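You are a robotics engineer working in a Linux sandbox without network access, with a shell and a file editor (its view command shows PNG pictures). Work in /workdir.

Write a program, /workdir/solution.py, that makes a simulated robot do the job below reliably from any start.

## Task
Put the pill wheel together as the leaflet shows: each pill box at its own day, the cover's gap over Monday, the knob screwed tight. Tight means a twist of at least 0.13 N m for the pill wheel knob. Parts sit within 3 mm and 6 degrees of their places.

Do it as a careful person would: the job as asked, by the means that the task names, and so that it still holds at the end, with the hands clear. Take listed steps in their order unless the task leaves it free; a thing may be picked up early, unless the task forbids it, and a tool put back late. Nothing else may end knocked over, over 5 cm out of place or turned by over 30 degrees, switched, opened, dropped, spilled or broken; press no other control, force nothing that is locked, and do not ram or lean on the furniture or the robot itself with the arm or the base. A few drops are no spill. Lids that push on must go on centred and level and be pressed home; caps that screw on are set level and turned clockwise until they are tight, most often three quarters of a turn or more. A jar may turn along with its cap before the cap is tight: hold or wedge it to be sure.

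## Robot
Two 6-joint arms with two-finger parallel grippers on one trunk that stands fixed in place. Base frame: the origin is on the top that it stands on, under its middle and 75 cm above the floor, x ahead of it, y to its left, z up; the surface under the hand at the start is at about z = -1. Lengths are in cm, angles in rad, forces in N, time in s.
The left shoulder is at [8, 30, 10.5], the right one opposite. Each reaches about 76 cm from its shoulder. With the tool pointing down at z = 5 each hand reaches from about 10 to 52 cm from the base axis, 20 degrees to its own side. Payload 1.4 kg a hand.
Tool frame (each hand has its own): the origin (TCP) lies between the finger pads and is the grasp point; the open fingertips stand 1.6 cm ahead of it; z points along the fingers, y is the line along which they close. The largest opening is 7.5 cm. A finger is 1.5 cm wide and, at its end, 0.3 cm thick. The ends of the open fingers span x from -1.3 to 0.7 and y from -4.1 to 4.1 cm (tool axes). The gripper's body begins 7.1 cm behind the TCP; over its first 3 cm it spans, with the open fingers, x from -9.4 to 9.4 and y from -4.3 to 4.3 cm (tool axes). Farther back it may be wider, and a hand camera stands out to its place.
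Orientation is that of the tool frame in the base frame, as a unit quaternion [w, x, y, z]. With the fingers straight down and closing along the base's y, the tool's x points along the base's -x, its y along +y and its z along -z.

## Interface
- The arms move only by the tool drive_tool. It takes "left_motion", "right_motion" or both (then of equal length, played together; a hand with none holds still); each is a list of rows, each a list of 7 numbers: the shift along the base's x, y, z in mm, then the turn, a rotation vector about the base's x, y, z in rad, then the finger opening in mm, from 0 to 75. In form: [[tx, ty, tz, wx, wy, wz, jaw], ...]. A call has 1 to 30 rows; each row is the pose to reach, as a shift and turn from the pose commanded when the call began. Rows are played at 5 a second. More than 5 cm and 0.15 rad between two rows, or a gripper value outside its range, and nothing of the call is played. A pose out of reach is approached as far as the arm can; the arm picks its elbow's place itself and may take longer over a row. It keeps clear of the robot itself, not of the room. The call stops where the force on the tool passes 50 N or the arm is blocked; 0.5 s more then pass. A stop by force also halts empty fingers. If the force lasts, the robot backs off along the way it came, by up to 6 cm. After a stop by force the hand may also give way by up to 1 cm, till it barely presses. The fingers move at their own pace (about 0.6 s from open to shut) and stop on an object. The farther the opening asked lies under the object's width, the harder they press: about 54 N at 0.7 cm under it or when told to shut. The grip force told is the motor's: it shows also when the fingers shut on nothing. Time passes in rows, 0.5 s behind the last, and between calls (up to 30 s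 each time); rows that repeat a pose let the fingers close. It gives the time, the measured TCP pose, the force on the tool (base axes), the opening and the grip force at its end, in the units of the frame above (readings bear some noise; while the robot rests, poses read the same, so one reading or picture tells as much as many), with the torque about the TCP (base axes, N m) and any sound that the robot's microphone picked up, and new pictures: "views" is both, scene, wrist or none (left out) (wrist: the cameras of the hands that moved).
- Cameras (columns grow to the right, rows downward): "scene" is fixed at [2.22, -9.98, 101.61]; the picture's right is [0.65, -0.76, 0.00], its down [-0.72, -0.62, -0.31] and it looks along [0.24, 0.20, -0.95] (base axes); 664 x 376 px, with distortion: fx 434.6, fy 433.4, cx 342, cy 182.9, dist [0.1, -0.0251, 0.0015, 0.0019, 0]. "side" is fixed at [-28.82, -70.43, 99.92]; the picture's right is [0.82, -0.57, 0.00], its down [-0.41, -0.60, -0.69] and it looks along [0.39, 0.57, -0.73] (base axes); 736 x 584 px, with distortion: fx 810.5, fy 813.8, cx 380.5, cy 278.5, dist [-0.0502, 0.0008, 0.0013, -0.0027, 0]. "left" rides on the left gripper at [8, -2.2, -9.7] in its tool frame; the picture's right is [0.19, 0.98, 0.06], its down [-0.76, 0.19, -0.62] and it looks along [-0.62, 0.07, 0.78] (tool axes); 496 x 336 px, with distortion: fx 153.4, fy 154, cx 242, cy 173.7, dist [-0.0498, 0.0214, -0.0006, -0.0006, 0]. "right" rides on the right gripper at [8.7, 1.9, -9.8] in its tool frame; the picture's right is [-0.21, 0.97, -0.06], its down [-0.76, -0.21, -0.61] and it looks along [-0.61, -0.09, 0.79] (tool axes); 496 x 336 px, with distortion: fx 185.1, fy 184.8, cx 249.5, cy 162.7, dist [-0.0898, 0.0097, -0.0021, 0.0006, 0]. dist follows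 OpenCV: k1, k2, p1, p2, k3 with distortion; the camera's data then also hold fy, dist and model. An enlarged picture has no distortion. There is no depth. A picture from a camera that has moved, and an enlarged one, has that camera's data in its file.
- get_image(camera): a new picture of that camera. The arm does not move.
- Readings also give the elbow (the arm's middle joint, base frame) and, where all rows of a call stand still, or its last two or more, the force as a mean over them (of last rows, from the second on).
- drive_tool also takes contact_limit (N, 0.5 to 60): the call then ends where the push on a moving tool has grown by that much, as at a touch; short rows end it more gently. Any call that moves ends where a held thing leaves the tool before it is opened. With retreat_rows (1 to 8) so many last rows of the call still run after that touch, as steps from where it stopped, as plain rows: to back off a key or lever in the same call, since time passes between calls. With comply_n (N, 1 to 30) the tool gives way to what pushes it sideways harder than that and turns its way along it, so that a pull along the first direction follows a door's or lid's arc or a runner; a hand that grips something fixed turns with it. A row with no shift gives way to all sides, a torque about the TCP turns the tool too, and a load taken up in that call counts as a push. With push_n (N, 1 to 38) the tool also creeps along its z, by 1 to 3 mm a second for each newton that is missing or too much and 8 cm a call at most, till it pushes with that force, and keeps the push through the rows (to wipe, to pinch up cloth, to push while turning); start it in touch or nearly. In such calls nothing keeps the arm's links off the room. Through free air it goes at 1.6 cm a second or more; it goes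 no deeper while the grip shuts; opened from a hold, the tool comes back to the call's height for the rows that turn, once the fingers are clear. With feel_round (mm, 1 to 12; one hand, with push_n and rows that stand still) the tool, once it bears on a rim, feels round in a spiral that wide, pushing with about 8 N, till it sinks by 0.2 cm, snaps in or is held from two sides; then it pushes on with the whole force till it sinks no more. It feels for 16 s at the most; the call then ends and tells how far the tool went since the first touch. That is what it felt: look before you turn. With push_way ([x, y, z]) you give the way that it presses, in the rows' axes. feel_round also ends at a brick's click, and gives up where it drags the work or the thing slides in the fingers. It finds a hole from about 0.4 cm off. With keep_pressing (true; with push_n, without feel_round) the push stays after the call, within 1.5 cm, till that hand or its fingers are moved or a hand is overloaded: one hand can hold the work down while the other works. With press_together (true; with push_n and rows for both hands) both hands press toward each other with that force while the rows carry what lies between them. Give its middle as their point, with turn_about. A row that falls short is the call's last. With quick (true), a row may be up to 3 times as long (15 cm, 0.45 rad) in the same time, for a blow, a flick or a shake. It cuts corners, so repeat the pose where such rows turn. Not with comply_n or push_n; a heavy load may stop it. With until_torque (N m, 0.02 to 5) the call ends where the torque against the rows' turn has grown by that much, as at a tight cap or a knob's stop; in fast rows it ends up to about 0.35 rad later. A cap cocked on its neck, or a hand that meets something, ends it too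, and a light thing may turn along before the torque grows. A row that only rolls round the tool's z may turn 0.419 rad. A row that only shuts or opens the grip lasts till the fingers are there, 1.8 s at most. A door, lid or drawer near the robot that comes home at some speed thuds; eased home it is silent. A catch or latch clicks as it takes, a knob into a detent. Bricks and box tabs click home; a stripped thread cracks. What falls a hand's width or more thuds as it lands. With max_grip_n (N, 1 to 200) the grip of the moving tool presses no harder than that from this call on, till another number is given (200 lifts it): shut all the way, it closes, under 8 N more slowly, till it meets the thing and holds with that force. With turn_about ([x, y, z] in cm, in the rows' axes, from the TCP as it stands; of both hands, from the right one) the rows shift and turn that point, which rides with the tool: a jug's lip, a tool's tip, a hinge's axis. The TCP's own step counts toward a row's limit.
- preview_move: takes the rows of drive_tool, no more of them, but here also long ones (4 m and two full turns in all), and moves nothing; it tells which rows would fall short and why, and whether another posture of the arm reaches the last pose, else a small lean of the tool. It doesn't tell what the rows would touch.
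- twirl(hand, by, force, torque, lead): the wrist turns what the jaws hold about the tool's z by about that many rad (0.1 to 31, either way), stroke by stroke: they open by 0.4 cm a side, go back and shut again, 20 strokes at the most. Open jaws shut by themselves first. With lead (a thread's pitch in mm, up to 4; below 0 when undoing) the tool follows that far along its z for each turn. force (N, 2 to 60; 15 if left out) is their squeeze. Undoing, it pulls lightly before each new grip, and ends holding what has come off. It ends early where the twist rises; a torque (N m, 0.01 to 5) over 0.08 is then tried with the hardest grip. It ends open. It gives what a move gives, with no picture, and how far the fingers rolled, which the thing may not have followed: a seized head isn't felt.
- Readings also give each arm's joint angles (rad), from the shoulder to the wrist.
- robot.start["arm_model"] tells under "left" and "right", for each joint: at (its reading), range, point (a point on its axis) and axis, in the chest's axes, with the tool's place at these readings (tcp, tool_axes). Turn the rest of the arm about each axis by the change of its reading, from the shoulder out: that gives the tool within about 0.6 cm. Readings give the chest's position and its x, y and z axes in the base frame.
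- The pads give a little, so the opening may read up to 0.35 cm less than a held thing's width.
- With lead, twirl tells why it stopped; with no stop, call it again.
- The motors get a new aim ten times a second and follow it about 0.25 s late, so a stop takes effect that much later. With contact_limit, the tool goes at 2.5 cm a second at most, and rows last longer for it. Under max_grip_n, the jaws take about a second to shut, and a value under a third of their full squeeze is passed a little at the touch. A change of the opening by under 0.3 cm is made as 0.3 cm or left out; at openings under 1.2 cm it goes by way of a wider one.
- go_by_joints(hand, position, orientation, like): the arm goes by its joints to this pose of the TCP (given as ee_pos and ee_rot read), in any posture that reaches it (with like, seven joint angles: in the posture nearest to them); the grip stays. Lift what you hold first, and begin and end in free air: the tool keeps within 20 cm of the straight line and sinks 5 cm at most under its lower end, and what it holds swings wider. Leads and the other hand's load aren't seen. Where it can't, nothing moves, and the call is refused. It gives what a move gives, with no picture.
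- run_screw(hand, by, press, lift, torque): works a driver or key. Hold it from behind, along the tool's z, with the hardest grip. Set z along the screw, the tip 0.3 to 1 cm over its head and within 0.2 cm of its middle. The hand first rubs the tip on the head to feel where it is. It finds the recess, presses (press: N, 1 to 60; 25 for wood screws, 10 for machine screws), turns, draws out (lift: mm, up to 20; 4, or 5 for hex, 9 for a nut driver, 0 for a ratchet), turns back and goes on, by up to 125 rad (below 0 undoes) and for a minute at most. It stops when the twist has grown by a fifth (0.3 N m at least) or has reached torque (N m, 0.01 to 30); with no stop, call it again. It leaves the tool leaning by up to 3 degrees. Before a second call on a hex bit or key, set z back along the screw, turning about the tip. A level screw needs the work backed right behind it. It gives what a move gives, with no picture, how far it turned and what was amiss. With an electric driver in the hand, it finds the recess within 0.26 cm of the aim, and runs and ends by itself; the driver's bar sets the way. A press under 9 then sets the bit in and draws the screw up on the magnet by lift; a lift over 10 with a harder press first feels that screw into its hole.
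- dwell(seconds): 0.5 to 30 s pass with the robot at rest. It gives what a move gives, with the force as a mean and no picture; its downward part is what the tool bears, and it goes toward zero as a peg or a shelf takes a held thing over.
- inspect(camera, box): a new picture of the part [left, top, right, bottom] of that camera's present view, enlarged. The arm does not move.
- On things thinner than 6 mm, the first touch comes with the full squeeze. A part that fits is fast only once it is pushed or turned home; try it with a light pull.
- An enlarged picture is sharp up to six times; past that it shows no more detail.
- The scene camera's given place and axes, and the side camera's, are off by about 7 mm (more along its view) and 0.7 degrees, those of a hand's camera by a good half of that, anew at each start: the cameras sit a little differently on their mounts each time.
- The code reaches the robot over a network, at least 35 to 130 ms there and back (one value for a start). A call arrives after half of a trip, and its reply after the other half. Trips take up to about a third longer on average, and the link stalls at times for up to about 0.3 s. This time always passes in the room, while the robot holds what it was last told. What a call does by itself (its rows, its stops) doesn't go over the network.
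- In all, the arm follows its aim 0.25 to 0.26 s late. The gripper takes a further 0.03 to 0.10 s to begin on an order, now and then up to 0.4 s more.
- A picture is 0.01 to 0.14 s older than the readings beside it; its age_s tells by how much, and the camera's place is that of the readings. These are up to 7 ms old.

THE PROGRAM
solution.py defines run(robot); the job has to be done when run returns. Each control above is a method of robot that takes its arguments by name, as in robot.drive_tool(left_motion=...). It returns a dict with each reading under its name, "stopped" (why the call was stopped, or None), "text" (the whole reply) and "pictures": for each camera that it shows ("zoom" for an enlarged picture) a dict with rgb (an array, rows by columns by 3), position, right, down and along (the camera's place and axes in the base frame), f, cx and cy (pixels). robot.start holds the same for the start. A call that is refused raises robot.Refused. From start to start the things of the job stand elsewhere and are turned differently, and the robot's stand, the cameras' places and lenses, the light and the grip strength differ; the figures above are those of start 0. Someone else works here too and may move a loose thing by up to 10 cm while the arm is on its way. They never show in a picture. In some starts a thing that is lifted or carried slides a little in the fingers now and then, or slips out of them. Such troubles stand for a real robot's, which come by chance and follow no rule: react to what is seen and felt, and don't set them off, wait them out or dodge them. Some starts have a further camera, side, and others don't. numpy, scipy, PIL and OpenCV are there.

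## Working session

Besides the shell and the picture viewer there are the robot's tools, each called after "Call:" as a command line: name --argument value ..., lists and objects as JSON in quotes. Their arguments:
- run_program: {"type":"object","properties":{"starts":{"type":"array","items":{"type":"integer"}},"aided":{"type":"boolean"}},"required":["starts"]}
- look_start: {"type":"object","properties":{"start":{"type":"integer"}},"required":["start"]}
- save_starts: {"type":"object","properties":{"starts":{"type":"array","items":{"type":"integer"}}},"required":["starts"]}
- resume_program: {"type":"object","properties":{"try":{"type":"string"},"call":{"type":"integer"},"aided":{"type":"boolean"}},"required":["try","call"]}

Start 0 reads:
t: 0.0
left_ee_pos: [39.74, 29.36, 11.8]
left_ee_rot: [-0.002, 0.0, 1.0, -0.005]
left_wrist_force: [0.1, 0.4, 0.2]
left_torque: [0.01, -0.02, -0.01]
left_finger_gap: 7.5
left_grasp_force: 0.1
left_joint angles: [0.012, 0.431, 0.0, 1.328, 1.386, 1.56, 0.012]
left_elbow: [19.0, 29.79, 34.49]
right_ee_pos: [39.72, -29.41, 12.51]
right_ee_rot: [-0.006, 0.001, 1.0, 0.005]
right_wrist_force: [0.1, 0.3, 0.1]
right_torque: [0.0, 0.0, -0.04]
right_finger_gap: 7.5
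right_grasp_force: 0.1
right_joint angles: [0.01, 0.442, 0.0, 1.285, 1.428, 1.56, 0.012]
right_elbow: [19.31, -29.9, 34.38]
chest position: [0.01, 0.0, 10.51]
chest axes: [[1.0, 0.0, 0.0], [0.0, 1.0, 0.0], [0.0, 0.0, 1.0]]
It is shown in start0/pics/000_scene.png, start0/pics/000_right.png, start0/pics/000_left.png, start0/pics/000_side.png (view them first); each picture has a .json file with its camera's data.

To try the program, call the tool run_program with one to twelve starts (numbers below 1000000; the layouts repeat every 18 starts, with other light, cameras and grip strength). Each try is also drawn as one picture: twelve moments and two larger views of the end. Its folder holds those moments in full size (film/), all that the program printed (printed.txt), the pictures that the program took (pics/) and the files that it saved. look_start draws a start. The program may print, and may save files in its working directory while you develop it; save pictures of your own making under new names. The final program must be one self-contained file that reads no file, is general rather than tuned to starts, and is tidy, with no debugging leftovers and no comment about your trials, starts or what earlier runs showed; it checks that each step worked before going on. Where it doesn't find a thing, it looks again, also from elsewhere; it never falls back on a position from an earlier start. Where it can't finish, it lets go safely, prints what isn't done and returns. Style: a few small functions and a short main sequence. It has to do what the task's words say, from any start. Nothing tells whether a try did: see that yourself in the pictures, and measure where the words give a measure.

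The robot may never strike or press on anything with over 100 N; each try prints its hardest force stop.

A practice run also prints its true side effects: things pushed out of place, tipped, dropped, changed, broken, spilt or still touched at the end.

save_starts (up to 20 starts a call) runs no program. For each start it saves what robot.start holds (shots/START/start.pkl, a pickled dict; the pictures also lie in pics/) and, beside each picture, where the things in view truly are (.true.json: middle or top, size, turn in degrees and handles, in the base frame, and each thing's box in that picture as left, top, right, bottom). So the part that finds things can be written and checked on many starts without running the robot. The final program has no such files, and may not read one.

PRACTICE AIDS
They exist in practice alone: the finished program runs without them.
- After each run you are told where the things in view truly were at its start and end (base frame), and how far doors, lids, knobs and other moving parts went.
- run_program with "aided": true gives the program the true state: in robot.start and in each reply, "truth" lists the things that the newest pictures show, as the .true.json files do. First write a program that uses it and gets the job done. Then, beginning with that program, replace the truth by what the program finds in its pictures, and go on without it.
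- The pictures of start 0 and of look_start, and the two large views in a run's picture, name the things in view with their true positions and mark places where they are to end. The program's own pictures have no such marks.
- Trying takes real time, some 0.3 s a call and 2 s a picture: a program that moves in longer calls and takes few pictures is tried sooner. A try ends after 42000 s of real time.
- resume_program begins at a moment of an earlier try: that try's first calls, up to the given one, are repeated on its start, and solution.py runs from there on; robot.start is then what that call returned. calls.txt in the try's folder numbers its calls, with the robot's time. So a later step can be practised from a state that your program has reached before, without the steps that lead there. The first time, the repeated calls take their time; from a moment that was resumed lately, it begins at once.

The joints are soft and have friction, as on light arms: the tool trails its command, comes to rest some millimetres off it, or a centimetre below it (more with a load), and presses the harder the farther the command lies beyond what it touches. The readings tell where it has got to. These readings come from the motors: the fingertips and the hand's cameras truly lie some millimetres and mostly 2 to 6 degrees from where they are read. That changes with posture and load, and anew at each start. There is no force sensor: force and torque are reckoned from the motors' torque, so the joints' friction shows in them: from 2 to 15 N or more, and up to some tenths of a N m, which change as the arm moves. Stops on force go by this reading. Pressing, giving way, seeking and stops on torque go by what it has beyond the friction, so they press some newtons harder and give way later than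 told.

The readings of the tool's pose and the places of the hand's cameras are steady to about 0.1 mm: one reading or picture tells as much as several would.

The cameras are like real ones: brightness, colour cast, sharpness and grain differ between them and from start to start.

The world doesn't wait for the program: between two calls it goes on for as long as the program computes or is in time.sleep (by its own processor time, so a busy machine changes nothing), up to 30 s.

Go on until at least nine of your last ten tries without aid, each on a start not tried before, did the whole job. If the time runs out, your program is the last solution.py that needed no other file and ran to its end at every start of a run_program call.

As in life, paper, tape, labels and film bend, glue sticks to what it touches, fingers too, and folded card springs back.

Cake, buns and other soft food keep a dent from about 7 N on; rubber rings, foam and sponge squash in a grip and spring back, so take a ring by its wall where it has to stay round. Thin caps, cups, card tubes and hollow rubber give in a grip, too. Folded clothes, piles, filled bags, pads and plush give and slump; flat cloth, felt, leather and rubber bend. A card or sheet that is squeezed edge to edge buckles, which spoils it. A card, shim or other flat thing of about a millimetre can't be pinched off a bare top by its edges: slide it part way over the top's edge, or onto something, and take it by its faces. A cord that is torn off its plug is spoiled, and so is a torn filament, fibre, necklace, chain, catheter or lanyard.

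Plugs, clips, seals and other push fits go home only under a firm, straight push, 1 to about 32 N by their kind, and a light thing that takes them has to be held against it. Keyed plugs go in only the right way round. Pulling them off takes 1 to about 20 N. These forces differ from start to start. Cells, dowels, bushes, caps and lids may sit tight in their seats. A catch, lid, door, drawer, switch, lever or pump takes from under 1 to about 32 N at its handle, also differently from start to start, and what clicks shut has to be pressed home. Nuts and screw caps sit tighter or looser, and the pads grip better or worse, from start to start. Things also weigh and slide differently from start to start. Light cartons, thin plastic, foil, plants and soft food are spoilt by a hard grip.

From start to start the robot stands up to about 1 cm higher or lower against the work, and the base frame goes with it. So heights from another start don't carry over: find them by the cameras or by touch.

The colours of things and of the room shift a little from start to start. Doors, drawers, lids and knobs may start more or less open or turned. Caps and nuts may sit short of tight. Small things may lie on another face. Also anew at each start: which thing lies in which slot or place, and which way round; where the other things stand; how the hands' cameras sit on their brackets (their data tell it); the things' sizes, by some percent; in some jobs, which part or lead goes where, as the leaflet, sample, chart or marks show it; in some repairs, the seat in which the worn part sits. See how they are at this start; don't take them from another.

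```bash
cd /workdir; ls -laR . | head -50; cat start0/pics/*.json; nproc; free -g; python3 -c "import cv2, scipy, numpy; print(cv2.__version__, scipy.__version__, numpy.__version__)"
```

```text
.:
total 16
drwxr-xr-x  4 agent agent 4096 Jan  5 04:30 .
drwxr-xr-x 22 root  root  4096 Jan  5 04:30 ..
drwxr-xr-x  2 agent agent 4096 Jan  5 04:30 pics
drwxr-xr-x  3 agent agent 4096 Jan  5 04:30 start0

./pics:
total 8
drwxr-xr-x 2 agent agent 4096 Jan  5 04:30 .
drwxr-xr-x 4 agent agent 4096 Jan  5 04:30 ..

./start0:
total 12
drwxr-xr-x 3 agent agent 4096 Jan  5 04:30 .
drwxr-xr-x 4 agent agent 4096 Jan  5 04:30 ..
drwxr-xr-x 2 agent agent 4096 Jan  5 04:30 pics

./start0/pics:
total 1660
drwxr-xr-x 2 agent agent   4096 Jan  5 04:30 .
drwxr-xr-x 3 agent agent   4096 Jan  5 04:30 ..
-rw-r--r-- 1 agent agent    275 Jan  1  1970 000_left.json
-rw-r--r-- 1 agent agent 275380 Jan  1  1970 000_left.png
-rw-r--r-- 1 agent agent    274 Jan  1  1970 000_right.json
-rw-r--r-- 1 agent agent 274286 Jan  1  1970 000_right.png
-rw-r--r-- 1 agent agent    269 Jan  1  1970 000_scene.json
-rw-r--r-- 1 agent agent 434342 Jan  1  1970 000_scene.png
-rw-r--r-- 1 agent agent    274 Jan  1  1970 000_side.json
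-rw-r--r-- 1 agent agent 681521 Jan  1  1970 000_side.png
{"position": [31.96, 27.35, 21.62], "right": [-0.196, 0.9779, -0.0736], "down": [0.7624, 0.1991, 0.6158], "along": [0.6167, 0.0646, -0.7845], "f": 153.4, "cx": 242.0, "cy": 173.7, "fy": 154.0, "dist": [-0.0498, 0.0214, -0.0006, -0.0006, 0], "model": "radial", "age_s": 0.051}{"position": [31.13, -27.49, 22.49], "right": [0.2157, 0.9741, 0.067], "down": [0.7702, -0.212, 0.6014], "along": [0.6002, -0.0781, -0.7961], "f": 185.1, "cx": 249.5, "cy": 162.7, "fy": 184.8, "dist": [-0.0898, 0.0097, -0.0021, 0.0006, 0], "model": "radial", "age_s": 0.056}{"position": [2.22, -9.98, 101.61], "right": [0.6528, -0.7576, 0.0], "down": [-0.7194, -0.6199, -0.3135], "along": [0.2375, 0.2047, -0.9496], "f": 434.6, "cx": 342.0, "cy": 182.9, "fy": 433.4, "dist": [0.1, -0.0251, 0.0015, 0.0019, 0], "model": "radial", "age_s": 0.04}{"position": [-28.82, -70.43, 99.92], "right": [0.8231, -0.5678, 0.0], "down": [-0.4128, -0.5983, -0.6867], "along": [0.39, 0.5653, -0.7269], "f": 810.5, "cx": 380.5, "cy": 278.5, "fy": 813.8, "dist": [-0.0502, 0.0008, 0.0013, -0.0027, 0], "model": "radial", "age_s": 0.028}2
               total        used        free      shared  buff/cache   available
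Mem:               3           0           3           0           0           3
Swap:              0           0           0
4.12.0 1.16.1 2.3.5
```

View /workdir/start0/pics/000_scene.png

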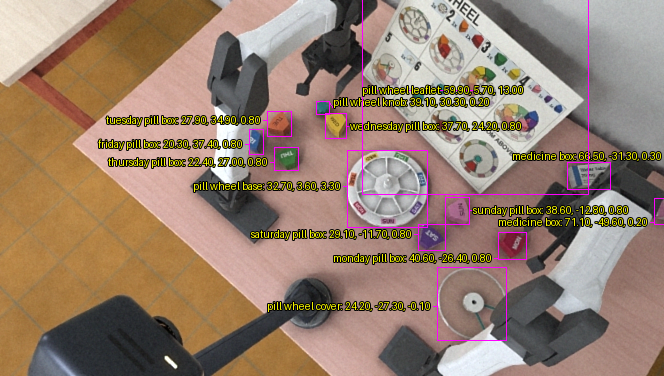

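View /workdir/start0/pics/000_side.png

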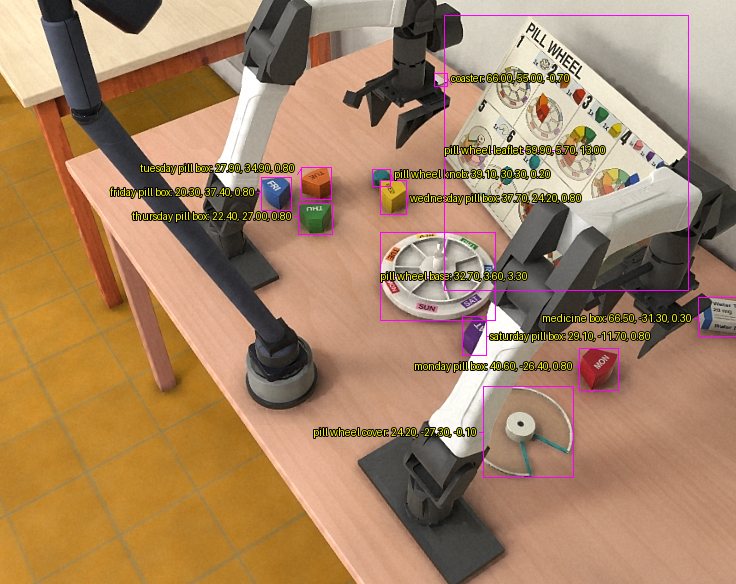

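View /workdir/start0/pics/000_left.png

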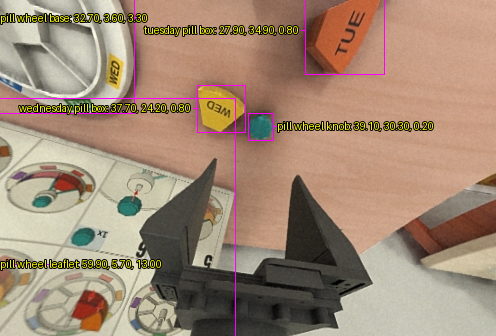

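View /workdir/start0/pics/000_right.png

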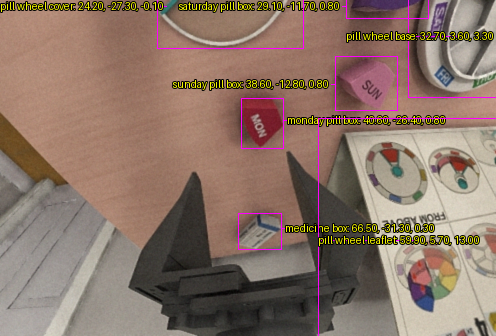

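Call:
save_starts --starts '[0,1,2,3,4,5,6,7,8,9,10,11,12,13,14,15,16,17,18,19]'

```text
shots/0: start.pkl, pics/000_scene.true.json, pics/000_right.true.json, pics/000_left.true.json, pics/000_side.true.json
shots/1: start.pkl, pics/000_scene.true.json, pics/000_right.true.json, pics/000_left.true.json, pics/000_side.true.json
shots/2: start.pkl, pics/000_scene.true.json, pics/000_right.true.json, pics/000_left.true.json, pics/000_side.true.json
shots/3: start.pkl, 
shots/4: start.pkl, pics/000_scene.true.json, pics/000_right.true.json, pics/000_left.true.json, pics/000_side.true.json
shots/5: start.pkl, pics/000_scene.true.json, pics/000_right.true.json, pics/000_left.true.json, pics/000_side.true.json
shots/6: start.pkl, pics/000_scene.true.json, pics/000_right.true.json, pics/000_left.true.json, pics/000_side.true.json
shots/7: start.pkl, pics/000_scene.true.json, pics/000_right.true.json, pics/000_left.true.json, pics/000_side.true.json
shots/8: start.pkl, pics/000_scene.true.json, pics/000_right.true.json, pics/000_left.true.json, pics/000_side.true.json
shots/9: start.pkl, pics/000_scene.true.json, pics/000_right.true.json, pics/000_left.true.json, pics/000_side.true.json
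shots/10: start.pkl, pics/000_scene.true.json, pics/000_right.true.json, pics/000_left.true.json, pics/000_side.true.json
shots/11: start.pkl, pics/000_scene.true.json, pics/000_right.true.json, pics/000_left.true.json, pics/000_side.true.json
shots/12: start.pkl, pics/000_scene.true.json, pics/000_right.true.json, pics/000_left.true.json, pics/000_side.true.json
shots/13: start.pkl, pics/000_scene.true.json, pics/000_right.true.json, pics/000_left.true.json, pics/000_side.true.json
shots/14: start.pkl, pics/000_scene.true.json, pics/000_right.true.json, pics/000_left.true.json, pics/000_side.true.json
shots/15: start.pkl, pics/000_scene.true.json, pics/000_right.true.json, pics/000_left.true.json, pics/000_side.true.json
shots/16: start.pkl, pics/000_scene.true.json, pics/000_right.true.json, pics/000_left.true.json, pics/000_side.true.json
shots/17: start.pkl, pics/000_scene.true.json, pics/000_right.true.json, pics/000_left.true.json, pics/000_side.true.json
shots/18: start.pkl, pics/000_scene.true.json, pics/000_right.true.json, pics/000_left.true.json, pics/000_side.true.json
shots/19: start.pkl, pics/000_scene.true.json, pics/000_right.true.json, pics/000_left.true.json, pics/000_side.true.json
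```

```bash
cd /workdir; ls shots/0/pics shots/3 shots/3/pics; cat shots/0/pics/000_scene.true.json; python3 -c "
import pickle
d=pickle.load(open('shots/0/start.pkl','rb'))
for k,v in d.items():
    if k=='pictures':
        for c,p in v.items(): print(c,{a:(b if a!='rgb' else b.shape) for a,b in p.items()})
    else: print(k,v)
d=pickle.load(open('shots/3/start.pkl','rb'))
print(d.keys(), d['pictures'].keys())
"
```

```text
shots/0/pics:
000_left.json
000_left.png
000_left.true.json
000_right.json
000_right.png
000_right.true.json
000_scene.json
000_scene.png
000_scene.true.json
000_side.json
000_side.png
000_side.true.json

shots/3:
pics
start.pkl

shots/3/pics:
000_left.json
000_left.png
000_right.json
000_right.png
000_scene.json
000_scene.png
000_side.json
000_side.png
{"time_s": 0.0, "things": [{"name": "pill wheel base", "centre": [32.7, 3.6, 3.3], "size": [19.6, 19.6, 8.4], "yaw": -101.0, "tilt": 0, "foot_top_z": [-1.0, 7.5], "box": [347, 150, 427, 227]}, {"name": "monday pill box", "centre": [40.6, -26.4, 0.8], "size": [4.3, 6.0, 3.5], "yaw": -79.0, "tilt": 0, "foot_top_z": [-1.0, 2.6], "box": [498, 232, 526, 259]}, {"name": "tuesday pill box", "centre": [27.9, 34.9, 0.8], "size": [4.3, 6.0, 3.5], "yaw": 93.0, "tilt": 0, "foot_top_z": [-1.0, 2.6], "box": [267, 111, 291, 136]}, {"name": "wednesday pill box", "centre": [37.7, 24.2, 0.8], "size": [4.3, 6.0, 3.5], "yaw": 167.0, "tilt": 0, "foot_top_z": [-1.0, 2.6], "box": [325, 113, 346, 138]}, {"name": "thursday pill box", "centre": [22.4, 27.0, 0.8], "size": [4.3, 6.0, 3.5], "yaw": 61.0, "tilt": 0, "foot_top_z": [-1.0, 2.6], "box": [274, 147, 298, 170]}, {"name": "friday pill box", "centre": [20.3, 37.4, 0.8], "size": [4.3, 6.0, 3.5], "yaw": -176.0, "tilt": 0, "foot_top_z": [-1.0, 2.6], "box": [249, 129, 263, 154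]}, {"name": "saturday pill box", "centre": [29.1, -11.7, 0.8], "size": [4.3, 6.0, 3.5], "yaw": 0.0, "tilt": 0, "foot_top_z": [-1.0, 2.6], "box": [418, 224, 445, 250]}, {"name": "sunday pill box", "centre": [38.6, -12.8, 0.8], "size": [4.3, 6.0, 3.5], "yaw": -42.0, "tilt": 0, "foot_top_z": [-1.0, 2.6], "box": [445, 197, 469, 224]}, {"name": "pill wheel cover", "centre": [24.2, -27.3, -0.1], "size": [14.5, 15.3, 1.8], "yaw": -92.0, "tilt": 0, "foot_top_z": [-1.0, 0.8], "box": [437, 267, 506, 340]}, {"name": "pill wheel knob", "centre": [39.1, 30.3, 0.2], "size": [3.4, 3.4, 2.3], "yaw": -140.0, "tilt": 0, "foot_top_z": [-1.0, 1.3], "box": [316, 101, 329, 114]}, {"name": "medicine box", "centre": [66.5, -31.3, 0.3], "size": [9.2, 4.9, 2.5], "yaw": -44.0, "tilt": 0, "foot_top_z": [-1.0, 1.6], "box": [567, 162, 610, 189]}, {"name": "pill wheel leaflet", "centre": [59.9, 5.7, 13.0], "size": [44.2, 20.3, 27.9], "yaw": -100.0, "tilt": 0, "foot_top_z": [-1.0, 27.0], "box": [362, -15, 588, 194]}, {"name": "coaster", "centre": [66.0, 55.0, -0.7], "size": [9.4, 9.4, 0.5], "yaw": -84.0, "tilt": 0, "foot_top_z": [-1.0, -0.5]}, {"name": "medicine box", "centre": [71.1, -49.6, 0.2], "size": [9.6, 4.5, 2.3], "yaw": -59.0, "tilt": 0, "foot_top_z": [-1.0, 1.3], "box": [654, 198, 697, 224]}]}stopped None
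text t: 0.0
left_ee_pos: [39.74, 29.36, 11.8]
left_ee_rot: [-0.002, 0.0, 1.0, -0.005]
left_wrist_force: [0.1, 0.4, 0.2]
left_torque: [0.01, -0.02, -0.01]
left_finger_gap: 7.5
left_grasp_force: 0.1
left_joint angles: [0.012, 0.431, 0.0, 1.328, 1.386, 1.56, 0.012]
left_elbow: [19.0, 29.79, 34.49]
right_ee_pos: [39.72, -29.41, 12.51]
right_ee_rot: [-0.006, 0.001, 1.0, 0.005]
right_wrist_force: [0.1, 0.3, 0.1]
right_torque: [0.0, 0.0, -0.04]
right_finger_gap: 7.5
right_grasp_force: 0.1
right_joint angles: [0.01, 0.442, 0.0, 1.285, 1.428, 1.56, 0.012]
right_elbow: [19.31, -29.9, 34.38]
chest position: [0.01, 0.0, 10.51]
chest axes: [[1.0, 0.0, 0.0], [0.0, 1.0, 0.0], [0.0, 0.0, 1.0]]
t 0.0
left_ee_pos [39.74, 29.36, 11.8]
left_ee_rot [-0.002, 0.0, 1.0, -0.005]
left_wrist_force [0.1, 0.4, 0.2]
left_torque [0.01, -0.02, -0.01]
left_finger_gap 7.5
left_grasp_force 0.1
left_joint angles [0.012, 0.431, 0.0, 1.328, 1.386, 1.56, 0.012]
left_elbow [19.0, 29.79, 34.49]
right_ee_pos [39.72, -29.41, 12.51]
right_ee_rot [-0.006, 0.001, 1.0, 0.005]
right_wrist_force [0.1, 0.3, 0.1]
right_torque [0.0, 0.0, -0.04]
right_finger_gap 7.5
right_grasp_force 0.1
right_joint angles [0.01, 0.442, 0.0, 1.285, 1.428, 1.56, 0.012]
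right_elbow [19.31, -29.9, 34.38]
chest position [0.01, 0.0, 10.51]
chest axes [[1.0, 0.0, 0.0], [0.0, 1.0, 0.0], [0.0, 0.0, 1.0]]
scene {'position': array([  2.22,  -9.98, 101.61]), 'right': array([ 0.6528, -0.7576,  0.    ]), 'down': array([-0.7194, -0.6199, -0.3135]), 'along': array([ 0.2375,  0.2047, -0.9496]), 'f': 434.6, 'cx': 342.0, 'cy': 182.9, 'fy': 433.4, 'dist': array([ 0.1   , -0.0251,  0.0015,  0.0019,  0.    ]), 'model': 'radial', 'age_s': 0.04, 'rgb': (376, 664, 3)}
right {'position': array([ 31.13, -27.49,  22.49]), 'right': array([0.2157, 0.9741, 0.067 ]), 'down': array([ 0.7702, -0.212 ,  0.6014]), 'along': array([ 0.6002, -0.0781, -0.7961]), 'f': 185.1, 'cx': 249.5, 'cy': 162.7, 'fy': 184.8, 'dist': array([-0.0898,  0.0097, -0.0021,  0.0006,  0.    ]), 'model': 'radial', 'age_s': 0.056, 'rgb': (336, 496, 3)}
left {'position': array([31.96, 27.35, 21.62]), 'right': array([-0.196 ,  0.9779, -0.0736]), 'down': array([0.7624, 0.1991, 0.6158]), 'along': array([ 0.6167,  0.0646, -0.7845]), 'f': 153.4, 'cx': 242.0, 'cy': 173.7, 'fy': 154.0, 'dist': array([-0.0498,  0.0214, -0.0006, -0.0006,  0.    ]), 'model': 'radial', 'age_s': 0.051, 'rgb': (336, 496, 3)}
side {'position': array([-28.82, -70.43,  99.92]), 'right': array([ 0.8231, -0.5678,  0.    ]), 'down': array([-0.4128, -0.5983, -0.6867]), 'along': array([ 0.39  ,  0.5653, -0.7269]), 'f': 810.5, 'cx': 380.5, 'cy': 278.5, 'fy': 813.8, 'dist': array([-0.0502,  0.0008,  0.0013, -0.0027,  0.    ]), 'model': 'radial', 'age_s': 0.028, 'rgb': (584, 736, 3)}
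arm_model {'left': {'at': [0.01222, 0.43075, 0.0, 1.3282, 1.38562, 1.55998, 0.01257], 'range': [[-2.58309, 3.01942], [-1.53589, 2.05949], [0.0, 0.0], [0.03491, 3.05433], [-1.53589, 1.53589], [0.03491, 3.10669], [-2.05949, 2.05949]], 'point': [[6.0, 30.0, -4.09], [8.0, 29.97, 0.0], [8.0, 29.97, 0.0], [19.02, 29.84, 23.99], [44.21, 29.53, 25.31], [48.14, 29.49, 17.9], [44.18, 29.5, 14.38]], 'axis': [[0.0, 0.0, -1.0], [0.0122, 0.9999, 0.0], [0.0, 0.0, 0.0], [0.0122, 0.9999, 0.0], [0.0122, 0.9999, 0.0], [0.9999, -0.0122, -0.0029], [0.0031, 0.0108, 0.9999]], 'slides': [False, False, False, False, False, False, False], 'tcp': [39.74, 29.35, 1.29], 'tool_axes': [[-1.0, -0.0004, 0.0031], [-0.0004, 0.9999, -0.0108], [-0.0031, -0.0108, -0.9999]]}, 'right': {'at': [0.011, 0.44244, 0.0, 1.28439, 1.42716, 1.56085, 0.01222], 'range': [[-2.58309, 3.01942], [-1.53589, 2.05949], [0.0, 0.0], [0.03491, 3.05433], [-1.53589, 1.53589], [0.03491, 3.10669], [-2.05949, 2.05949]], 'point': [[6.0, -30.0, -4.09], [8.0, -29.98, 0.0], [8.0, -29.98, 0.0], [19.3, -29.85, 23.86], [44.43, -29.57, 25.98], [48.29, -29.53, 18.53], [44.3, -29.54, 15.05]], 'axis': [[0.0, 0.0, 1.0], [-0.0111, 0.9999, 0.0], [0.0, 0.0, 0.0], [-0.0111, 0.9999, 0.0], [-0.0111, 0.9999, 0.0], [-0.9999, -0.0111, 0.0124], [-0.0125, 0.0099, -0.9999]], 'slides': [False, False, False, False, False, False, False], 'tcp': [39.73, -29.41, 2.01], 'tool_axes': [[-0.9999, 0.0011, 0.0125], [0.0012, 1.0, 0.0099], [-0.0125, 0.0099, -0.9999]]}}
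dict_keys(['stopped', 'text', 't', 'left_ee_pos', 'left_ee_rot', 'left_wrist_force', 'left_torque', 'left_finger_gap', 'left_grasp_force', 'left_joint angles', 'left_elbow', 'right_ee_pos', 'right_ee_rot', 'right_wrist_force', 'right_torque', 'right_finger_gap', 'right_grasp_force', 'right_joint angles', 'right_elbow', 'chest position', 'chest axes', 'pictures', 'arm_model']) dict_keys(['scene', 'right', 'left', 'side'])
```

```bash
cd /workdir; cat > lst.py <<'E'
import json,glob,pickle,os
for s in sorted(map(int,os.listdir('shots'))):
    d=pickle.load(open(f'shots/{s}/start.pkl','rb'))
    print('==',s,{c:(p['rgb'].shape[:2],p['f'],list(map(float,p['position']))) for c,p in d['pictures'].items()})
    th={}
    for f in glob.glob(f'shots/{s}/pics/*.true.json'):
        for t in json.load(open(f))['things']: th[(t['name'],tuple(t['centre']))]=t
    for k,t in th.items(): print('   ',t['name'][:18].ljust(18),t['centre'],t['size'],t['yaw'],t['tilt'],t['foot_top_z'], {a:b for a,b in t.items() if a not in('name','centre','size','yaw','tilt','foot_top_z','box')} or '')
E
python3 lst.py | head -130
```

```text
== 0 {'scene': ((376, 664), 434.6, [2.22, -9.98, 101.61]), 'right': ((336, 496), 185.1, [31.13, -27.49, 22.49]), 'left': ((336, 496), 153.4, [31.96, 27.35, 21.62]), 'side': ((584, 736), 810.5, [-28.82, -70.43, 99.92])}
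    pill wheel base    [32.7, 3.6, 3.3] [19.6, 19.6, 8.4] -101.0 0 [-1.0, 7.5] 
    monday pill box    [40.6, -26.4, 0.8] [4.3, 6.0, 3.5] -79.0 0 [-1.0, 2.6] 
    tuesday pill box   [27.9, 34.9, 0.8] [4.3, 6.0, 3.5] 93.0 0 [-1.0, 2.6] 
    wednesday pill box [37.7, 24.2, 0.8] [4.3, 6.0, 3.5] 167.0 0 [-1.0, 2.6] 
    thursday pill box  [22.4, 27.0, 0.8] [4.3, 6.0, 3.5] 61.0 0 [-1.0, 2.6] 
    friday pill box    [20.3, 37.4, 0.8] [4.3, 6.0, 3.5] -176.0 0 [-1.0, 2.6] 
    saturday pill box  [29.1, -11.7, 0.8] [4.3, 6.0, 3.5] 0.0 0 [-1.0, 2.6] 
    sunday pill box    [38.6, -12.8, 0.8] [4.3, 6.0, 3.5] -42.0 0 [-1.0, 2.6] 
    pill wheel cover   [24.2, -27.3, -0.1] [14.5, 15.3, 1.8] -92.0 0 [-1.0, 0.8] 
    pill wheel knob    [39.1, 30.3, 0.2] [3.4, 3.4, 2.3] -140.0 0 [-1.0, 1.3] 
    medicine box       [66.5, -31.3, 0.3] [9.2, 4.9, 2.5] -44.0 0 [-1.0, 1.6] 
    pill wheel leaflet [59.9, 5.7, 13.0] [44.2, 20.3, 27.9] -100.0 0 [-1.0, 27.0] 
    coaster            [66.0, 55.0, -0.7] [9.4, 9.4, 0.5] -84.0 0 [-1.0, -0.5] 
    medicine box       [71.1, -49.6, 0.2] [9.6, 4.5, 2.3] -59.0 0 [-1.0, 1.3] 
== 1 {'scene': ((376, 664), 508.4, [53.48, 25.96, 138.41]), 'right': ((336, 496), 173.3, [31.5, -27.11, 21.97]), 'left': ((336, 496), 169.4, [32.57, 27.35, 21.09]), 'side': ((584, 736), 786.7, [-33.55, -104.92, 114.54])}
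    pill wheel base    [41.2, 19.2, 2.9] [17.8, 17.8, 7.7] -66.0 0 [-1.0, 6.7] 
    monday pill box    [43.4, 38.0, 0.6] [3.9, 5.4, 3.2] 2.0 0 [-1.0, 2.2] 
    tuesday pill box   [37.7, 3.9, 0.6] [3.9, 5.4, 3.2] 167.0 0 [-1.0, 2.2] 
    wednesday pill box [20.5, 3.1, 0.6] [3.9, 5.4, 3.2] -153.0 0 [-1.0, 2.2] 
    thursday pill box  [49.4, 34.2, 0.6] [3.9, 5.4, 3.2] -98.0 0 [-1.0, 2.2] 
    friday pill box    [20.3, 39.0, 0.6] [3.9, 5.4, 3.2] -125.0 0 [-1.0, 2.2] 
    saturday pill box  [38.7, -13.7, 0.6] [3.9, 5.4, 3.2] -79.0 0 [-1.0, 2.2] 
    sunday pill box    [35.6, 37.8, 0.6] [3.9, 5.4, 3.2] 89.0 0 [-1.0, 2.2] 
    pill wheel cover   [24.5, -18.2, -0.2] [13.2, 13.9, 1.6] 42.0 0 [-1.0, 0.6] 
    pill wheel knob    [32.1, 43.3, 0.1] [3.1, 3.1, 2.1] -21.0 0 [-1.0, 1.1] 
    medicine box       [62.5, -21.7, 0.2] [9.4, 5.1, 2.4] -78.0 0 [-1.0, 1.4] 
    pill wheel leaflet [65.8, 15.5, 13.0] [44.1, 20.2, 27.9] -94.0 0 [-1.0, 26.9] 
    medicine box       [68.6, -44.3, 0.2] [10.0, 4.7, 2.4] -140.0 0 [-1.0, 1.4] 
    coaster            [62.9, 62.9, -0.7] [8.8, 8.8, 0.5] -62.0 0 [-1.0, -0.5] 
== 2 {'scene': ((376, 664), 513.5, [24.4, -6.92, 110.04]), 'right': ((336, 496), 164.7, [31.92, -27.46, 21.99]), 'left': ((336, 496), 151.9, [31.95, 27.66, 21.32]), 'side': ((584, 736), 781.6, [-13.21, 50.55, 70.82])}
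    pill wheel base    [35.7, -12.1, 3.4] [18.2, 18.2, 7.8] -79.0 0 [-0.5, 7.3] 
    monday pill box    [40.1, 26.0, 1.1] [4.0, 5.6, 3.3] 50.0 0 [-0.5, 2.8] 
    tuesday pill box   [44.2, -33.5, 1.1] [4.0, 5.6, 3.3] 83.0 0 [-0.5, 2.8] 
    wednesday pill box [37.8, 5.0, 1.1] [4.0, 5.6, 3.3] -178.0 0 [-0.5, 2.8] 
    thursday pill box  [32.8, -28.9, 1.1] [4.0, 5.6, 3.3] 132.0 0 [-0.5, 2.8] 
    friday pill box    [20.7, 14.7, 1.1] [4.0, 5.6, 3.3] -138.0 0 [-0.5, 2.8] 
    saturday pill box  [43.5, 14.3, 1.1] [4.0, 5.6, 3.3] 170.0 0 [-0.5, 2.8] 
    sunday pill box    [22.3, -30.2, 1.1] [4.0, 5.6, 3.3] -161.0 0 [-0.5, 2.8] 
    pill wheel cover   [21.7, -42.8, 0.3] [13.5, 14.2, 1.6] 26.0 0 [-0.5, 1.1] 
    pill wheel knob    [17.0, -0.7, 0.6] [3.2, 3.2, 2.1] -145.0 0 [-0.5, 1.6] 
    pill wheel leaflet [62.0, -21.1, 13.2] [43.2, 19.8, 27.3] -88.0 0 [-0.5, 26.8] 
    coaster            [66.6, 33.9, -0.2] [9.0, 9.0, 0.5] 150.0 180 [-0.5, 0.0] 
    medicine box       [67.2, -53.7, 0.6] [9.6, 5.2, 2.2] -81.0 0 [-0.5, 1.7] 
== 3 {'scene': ((376, 664), 498.4, [1.89, -23.56, 144.15]), 'right': ((336, 496), 150.7, [31.08, -27.66, 22.82]), 'left': ((336, 496), 154.9, [32.0, 28.04, 22.58]), 'side': ((584, 736), 802.5, [-58.2, -102.42, 134.06])}
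== 4 {'scene': ((376, 664), 419.6, [14.62, 22.55, 102.07]), 'right': ((336, 496), 151.6, [31.58, -28.27, 20.03]), 'left': ((336, 496), 151.4, [31.44, 27.39, 22.48]), 'side': ((584, 736), 771.2, [-52.25, -94.79, 142.12])}
    pill wheel base    [34.5, -10.3, 3.4] [18.5, 18.5, 7.9] -111.0 0 [-0.5, 7.4] 
    monday pill box    [23.8, -27.0, 1.1] [4.1, 5.6, 3.3] 9.0 0 [-0.5, 2.8] 
    tuesday pill box   [36.5, -29.5, 1.1] [4.1, 5.6, 3.3] -41.0 0 [-0.5, 2.8] 
    wednesday pill box [26.6, 8.7, 1.1] [4.1, 5.6, 3.3] 88.0 0 [-0.5, 2.8] 
    thursday pill box  [12.7, 19.8, 1.1] [4.1, 5.6, 3.3] -147.0 0 [-0.5, 2.8] 
    friday pill box    [41.8, -38.8, 1.1] [4.1, 5.6, 3.3] 90.0 0 [-0.5, 2.8] 
    saturday pill box  [36.2, 6.7, 1.1] [4.1, 5.6, 3.3] -2.0 0 [-0.5, 2.8] 
    sunday pill box    [27.7, 17.3, 1.1] [4.1, 5.6, 3.3] 129.0 0 [-0.5, 2.8] 
    pill wheel cover   [22.3, -43.5, 0.3] [13.7, 14.4, 1.7] 55.0 0 [-0.5, 1.1] 
    pill wheel knob    [37.7, 14.6, 0.5] [3.2, 3.2, 2.1] 167.0 0 [-0.5, 1.6] 
    pill wheel leaflet [62.0, -20.6, 13.0] [42.8, 19.6, 27.1] -91.0 0 [-0.5, 26.5] 
    coaster            [63.7, 32.9, -0.3] [9.1, 9.1, 0.5] -98.0 0 [-0.5, -0.1] 
    medicine box       [67.4, -54.1, 0.6] [9.3, 5.0, 2.3] -48.0 0 [-0.5, 1.8] 
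    medicine box       [58.6, -66.3, 0.6] [9.7, 4.6, 2.2] -137.0 0 [-0.5, 1.7] 
== 5 {'scene': ((376, 664), 391.5, [1.6, -21.57, 110.08]), 'right': ((336, 496), 172.0, [31.79, -27.46, 21.75]), 'left': ((336, 496), 136.6, [31.13, 20.72, 22.1]), 'side': ((584, 736), 763.5, [-76.73, 10.63, 146.29])}
    pill wheel base    [36.9, -20.7, 4.2] [20.3, 20.3, 8.7] 142.0 0 [-0.1, 8.6] 
    monday pill box    [18.0, 14.6, 1.7] [4.5, 6.2, 3.6] -16.0 0 [-0.1, 3.5] 
    tuesday pill box   [12.1, -13.8, 1.7] [4.5, 6.2, 3.6] 42.0 0 [-0.1, 3.5] 
    wednesday pill box [25.6, -2.8, 1.7] [4.5, 6.2, 3.6] -137.0 0 [-0.1, 3.5] 
    thursday pill box  [55.1, -21.2, 1.7] [4.5, 6.2, 3.6] -21.0 0 [-0.1, 3.5] 
    friday pill box    [12.2, 1.7, 1.7] [4.5, 6.2, 3.6] -42.0 0 [-0.1, 3.5] 
    saturday pill box  [23.5, -11.0, 1.7] [4.5, 6.2, 3.6] 174.0 0 [-0.1, 3.5] 
    sunday pill box    [33.9, -42.5, 1.7] [4.5, 6.2, 3.6] 47.0 0 [-0.1, 3.5] 
    pill wheel cover   [41.5, -58.3, 0.8] [15.1, 15.8, 1.8] 87.0 0 [-0.1, 1.7] 
    pill wheel knob    [48.3, -32.1, 1.1] [3.5, 3.5, 2.4] -114.0 0 [-0.1, 2.2] 
    coaster            [35.1, 30.6, 0.1] [8.8, 8.8, 0.5] 5.0 0 [-0.1, 0.4] 
    pill wheel leaflet [65.9, -11.8, 12.2] [38.9, 17.9, 24.6] -50.0 0 [-0.1, 24.5] 
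    medicine box       [82.1, -36.6, 1.0] [9.0, 4.8, 2.3] -23.0 0 [-0.1, 2.2] 
== 6 {'scene': ((376, 664), 503.4, [-7.72, 10.29, 145.92]), 'right': ((336, 496), 154.1, [31.81, -27.41, 22.21]), 'left': ((336, 496), 193.1, [32.13, 27.61, 21.3]), 'side': ((584, 736), 802.5, [-72.23, 125.87, 113.48])}
    pill wheel base    [34.4, 25.5, 3.8] [18.0, 18.0, 7.7] 9.0 0 [-0.1, 7.6] 
    monday pill box    [44.8, 42.8, 1.5] [4.0, 5.5, 3.2] 32.0 0 [-0.1, 3.1] 
    tuesday pill box   [25.8, 52.0, 1.5] [4.0, 5.5, 3.2] -171.0 0 [-0.1, 3.1] 
    wednesday pill box [34.6, -8.7, 1.5] [4.0, 5.5, 3.2] 91.0 0 [-0.1, 3.1] 
    thursday pill box  [36.0, 68.7, 1.5] [4.0, 5.5, 3.2] -69.0 0 [-0.1, 3.1] 
    friday pill box    [48.0, 16.1, 1.5] [4.0, 5.5, 3.2] 130.0 0 [-0.1, 3.1] 
    saturday pill box  [34.5, 2.1, 1.5] [4.0, 5.5, 3.2] -20.0 0 [-0.1, 3.1] 
    sunday pill box    [25.8, 41.4, 1.5] [4.0, 5.5, 3.2] -154.0 0 [-0.1, 3.1] 
    pill wheel cover   [16.0, 0.4, 0.7] [13.3, 14.0, 1.6] -2.0 0 [-0.1, 1.5] 
    pill wheel knob    [52.6, 54.1, 0.9] [3.1, 3.1, 2.1] -94.0 0 [-0.1, 2.0] 
    medicine box       [67.6, -24.1, 1.1] [9.6, 5.1, 2.4] -127.0 0 [-0.1, 2.3] 
    pill wheel leaflet [66.7, 13.3, 13.5] [43.0, 19.7, 27.2] -91.0 0 [-0.1, 27.1] 
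    medicine box       [67.2, -37.7, 1.2] [10.2, 4.8, 2.6] -109.0 0 [-0.1, 2.5] 
== 7 {'scene': ((376, 664), 523.8, [8.6, -5.48, 105.99]), 'right': ((336, 496), 154.0, [31.45, -28.04, 22.05]), 'left': ((336, 496), 155.0, [31.51, 28.12, 21.52]), 'side': ((584, 736), 778.9, [-28.05, -100.82, 137.85])}
    pill wheel base    [30.3, -0.3, 3.1] [18.3, 18.3, 7.9] 168.0 0 [-0.9, 7.0] 
    monday pill box    [37.5, 18.7, 0.8] [4.0, 5.6, 3.3] 149.0 0 [-0.9, 2.4] 
    tuesday pill box   [37.4, 32.0, 0.8] [4.0, 5.6, 3.3] -155.0 0 [-0.9, 2.4] 
    wednesday pill box [47.8, -25.0, 0.8] [4.0, 5.6, 3.3] 96.0 0 [-0.9, 2.4] 
    thursday pill box  [24.1, 24.8, 0.8] [4.0, 5.6, 3.3] 180.0 0 [-0.9, 2.4] 
    friday pill box    [44.7, -16.7, 0.8] [4.0, 5.6, 3.3] 174.0 0 [-0.9, 2.4] 
    saturday pill box  [27.1, 14.3, 0.8] [4.0, 5.6, 3.3] -176.0 0 [-0.9, 2.4] 
    sunday pill box    [14.5, -11.1, 0.8] [4.0, 5.6, 3.3] -165.0 0 [-0.9, 2.4] 
    pill wheel cover   [25.9, -33.7, 0.0] [13.5, 14.2, 1.6] 20.0 0 [-0.9, 0.8] 
    pill wheel knob    [16.2, 34.9, 0.2] [3.2, 3.2, 2.1] -141.0 0 [-0.9, 1.3] 
    pill wheel leaflet [56.7, 14.3, 11.5] [39.0, 17.9, 24.7] -73.0 0 [-0.9, 23.8] 
    medicine box       [65.0, -37.9, 0.3] [9.5, 5.1, 2.4] -50.0 0 [-0.9, 1.5] 
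    medicine box       [65.2, -51.3, 0.4] [9.9, 4.7, 2.5] -150.0 0 [-0.9, 1.7] 
== 8 {'scene': ((376, 664), 434.2, [2.21, 9.48, 109.31]), 'right': ((336, 496), 149.4, [31.23, -28.26, 22.08]), 'left': ((336, 496), 164.9, [32.02, 28.3, 20.49]), 'side': ((584, 736), 562.1, [-33.11, -68.65, 71.3])}
    pill wheel base    [30.9, -11.6, 3.6] [17.9, 17.9, 7.7] -170.0 0 [-0.2, 7.5] 
    monday pill box    [9.0, 9.9, 1.4] [3.9, 5.5, 3.2] 9.0 0 [-0.2, 3.0] 
    tuesday pill box   [38.8, 28.6, 1.4] [3.9, 5.5, 3.2] -141.0 0 [-0.2, 3.0] 
    wednesday pill box [16.5, -26.2, 1.4] [3.9, 5.5, 3.2] 166.0 0 [-0.2, 3.0] 
    thursday pill box  [24.0, -28.5, 1.4] [3.9, 5.5, 3.2] 138.0 0 [-0.2, 3.0] 
    friday pill box    [41.1, -36.3, 1.4] [3.9, 5.5, 3.2] 117.0 0 [-0.2, 3.0] 
    saturday pill box  [29.1, 3.4, 1.4] [3.9, 5.5, 3.2] -179.0 0 [-0.2, 3.0] 
    sunday pill box    [25.2, 14.0, 1.4] [3.9, 5.5, 3.2] -145.0 0 [-0.2, 3.0] 
    pill wheel cover   [13.7, -46.8, 0.6] [13.2, 13.9, 1.6] 43.0 0 [-0.2, 1.4] 
    pill wheel knob    [17.6, 6.2, 0.8] [3.1, 3.1, 2.1] 130.0 0 [-0.2, 1.9] 
    pill wheel leaflet [55.8, -13.5, 12.7] [40.9, 18.7, 25.8] -95.0 0 [-0.2, 25.6] 
    coaster            [59.6, 41.3, 0.0] [8.8, 8.8, 0.5] -35.0 0 [-0.2, 0.3] 
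    medicine box       [62.0, -51.3, 1.1] [10.2, 5.5, 2.6] -55.0 0 [-0.2, 2.4] 
    medicine box       [60.1, -67.5, 1.0] [9.7, 4.6, 2.4] -62.0 0 [-0.2, 2.2] 
== 9 {'scene': ((376, 664), 462.7, [9.86, 6.86, 107.34]), 'right': ((336, 496), 161.5, [31.79, -28.3, 21.95]), 'left': ((336, 496), 167.5, [31.31, 27.98, 21.35]), 'side': ((584, 736), 778.9, [30.37, -121.78, 86.04])}
    pill wheel base    [37.5, -11.9, 3.3] [17.8, 17.8, 7.6] -83.0 0 [-0.5, 7.1] 
    monday pill box    [34.3, 0.1, 1.1] [3.9, 5.4, 3.2] 172.0 0 [-0.5, 2.6] 
    tuesday pill box   [33.9, 15.5, 1.1] [3.9, 5.4, 3.2] -74.0 0 [-0.5, 2.6] 
    wednesday pill box [38.0, -27.6, 1.1] [3.9, 5.4, 3.2] 142.0 0 [-0.5, 2.6] 
    thursday pill box  [26.4, -31.3, 1.1] [3.9, 5.4, 3.2] 89.0 0 [-0.5, 2.6] 
    friday pill box    [39.9, -44.6, 1.1] [3.9, 5.4, 3.2] -75.0 0 [-0.5, 2.6] 
    saturday pill box  [41.9, 5.4, 1.1] [3.9, 5.4, 3.2] -10.0 0 [-0.5, 2.6] 
    sunday pill box    [19.9, -1.7, 1.1] [3.9, 5.4, 3.2] 88.0 0 [-0.5, 2.6] 
    pill wheel cover   [21.4, -47.3, 0.3] [13.2, 13.9, 1.6] 54.0 0 [-0.5, 1.1] 
    pill wheel knob    [27.8, 15.1, 0.5] [3.1, 3.1, 2.1] 131.0 0 [-0.5, 1.5] 
    coaster            [62.5, 27.3, -0.3] [8.9, 8.9, 0.5] -71.0 0 [-0.5, -0.1] 
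    pill wheel leaflet [60.3, -8.6, 12.7] [41.9, 19.2, 26.5] -97.0 0 [-0.5, 25.9] 
```

```bash
cd /workdir; mkdir -p v; cat > mont.py <<'E'
import cv2,numpy as np,sys
def mont(files,out,cols,w):
    ims=[cv2.imread(f) if isinstance(f,str) else f for f in files]
    ims=[cv2.resize(i,(w,int(i.shape[0]*w/i.shape[1])),interpolation=cv2.INTER_AREA if i.shape[1]>w else cv2.INTER_CUBIC) for i in ims]
    h=max(i.shape[0] for i in ims)
    rows=(len(ims)+cols-1)//cols
    M=np.zeros((rows*h,cols*w,3),np.uint8)
    for k,i in enumerate(ims):
        M[(k//cols)*h:(k//cols)*h+i.shape[0],(k%cols)*w:(k%cols+1)*w]=i
    cv2.imwrite(out,M)
if __name__=='__main__':
    mont(sys.argv[4:],sys.argv[1],int(sys.argv[2]),int(sys.argv[3]))
E
python3 mont.py v/a.jpg 3 640 shots/{0..8}/pics/000_scene.png; python3 mont.py v/b.jpg 3 640 shots/{9..17}/pics/000_scene.png
```

```text
(no output)
```

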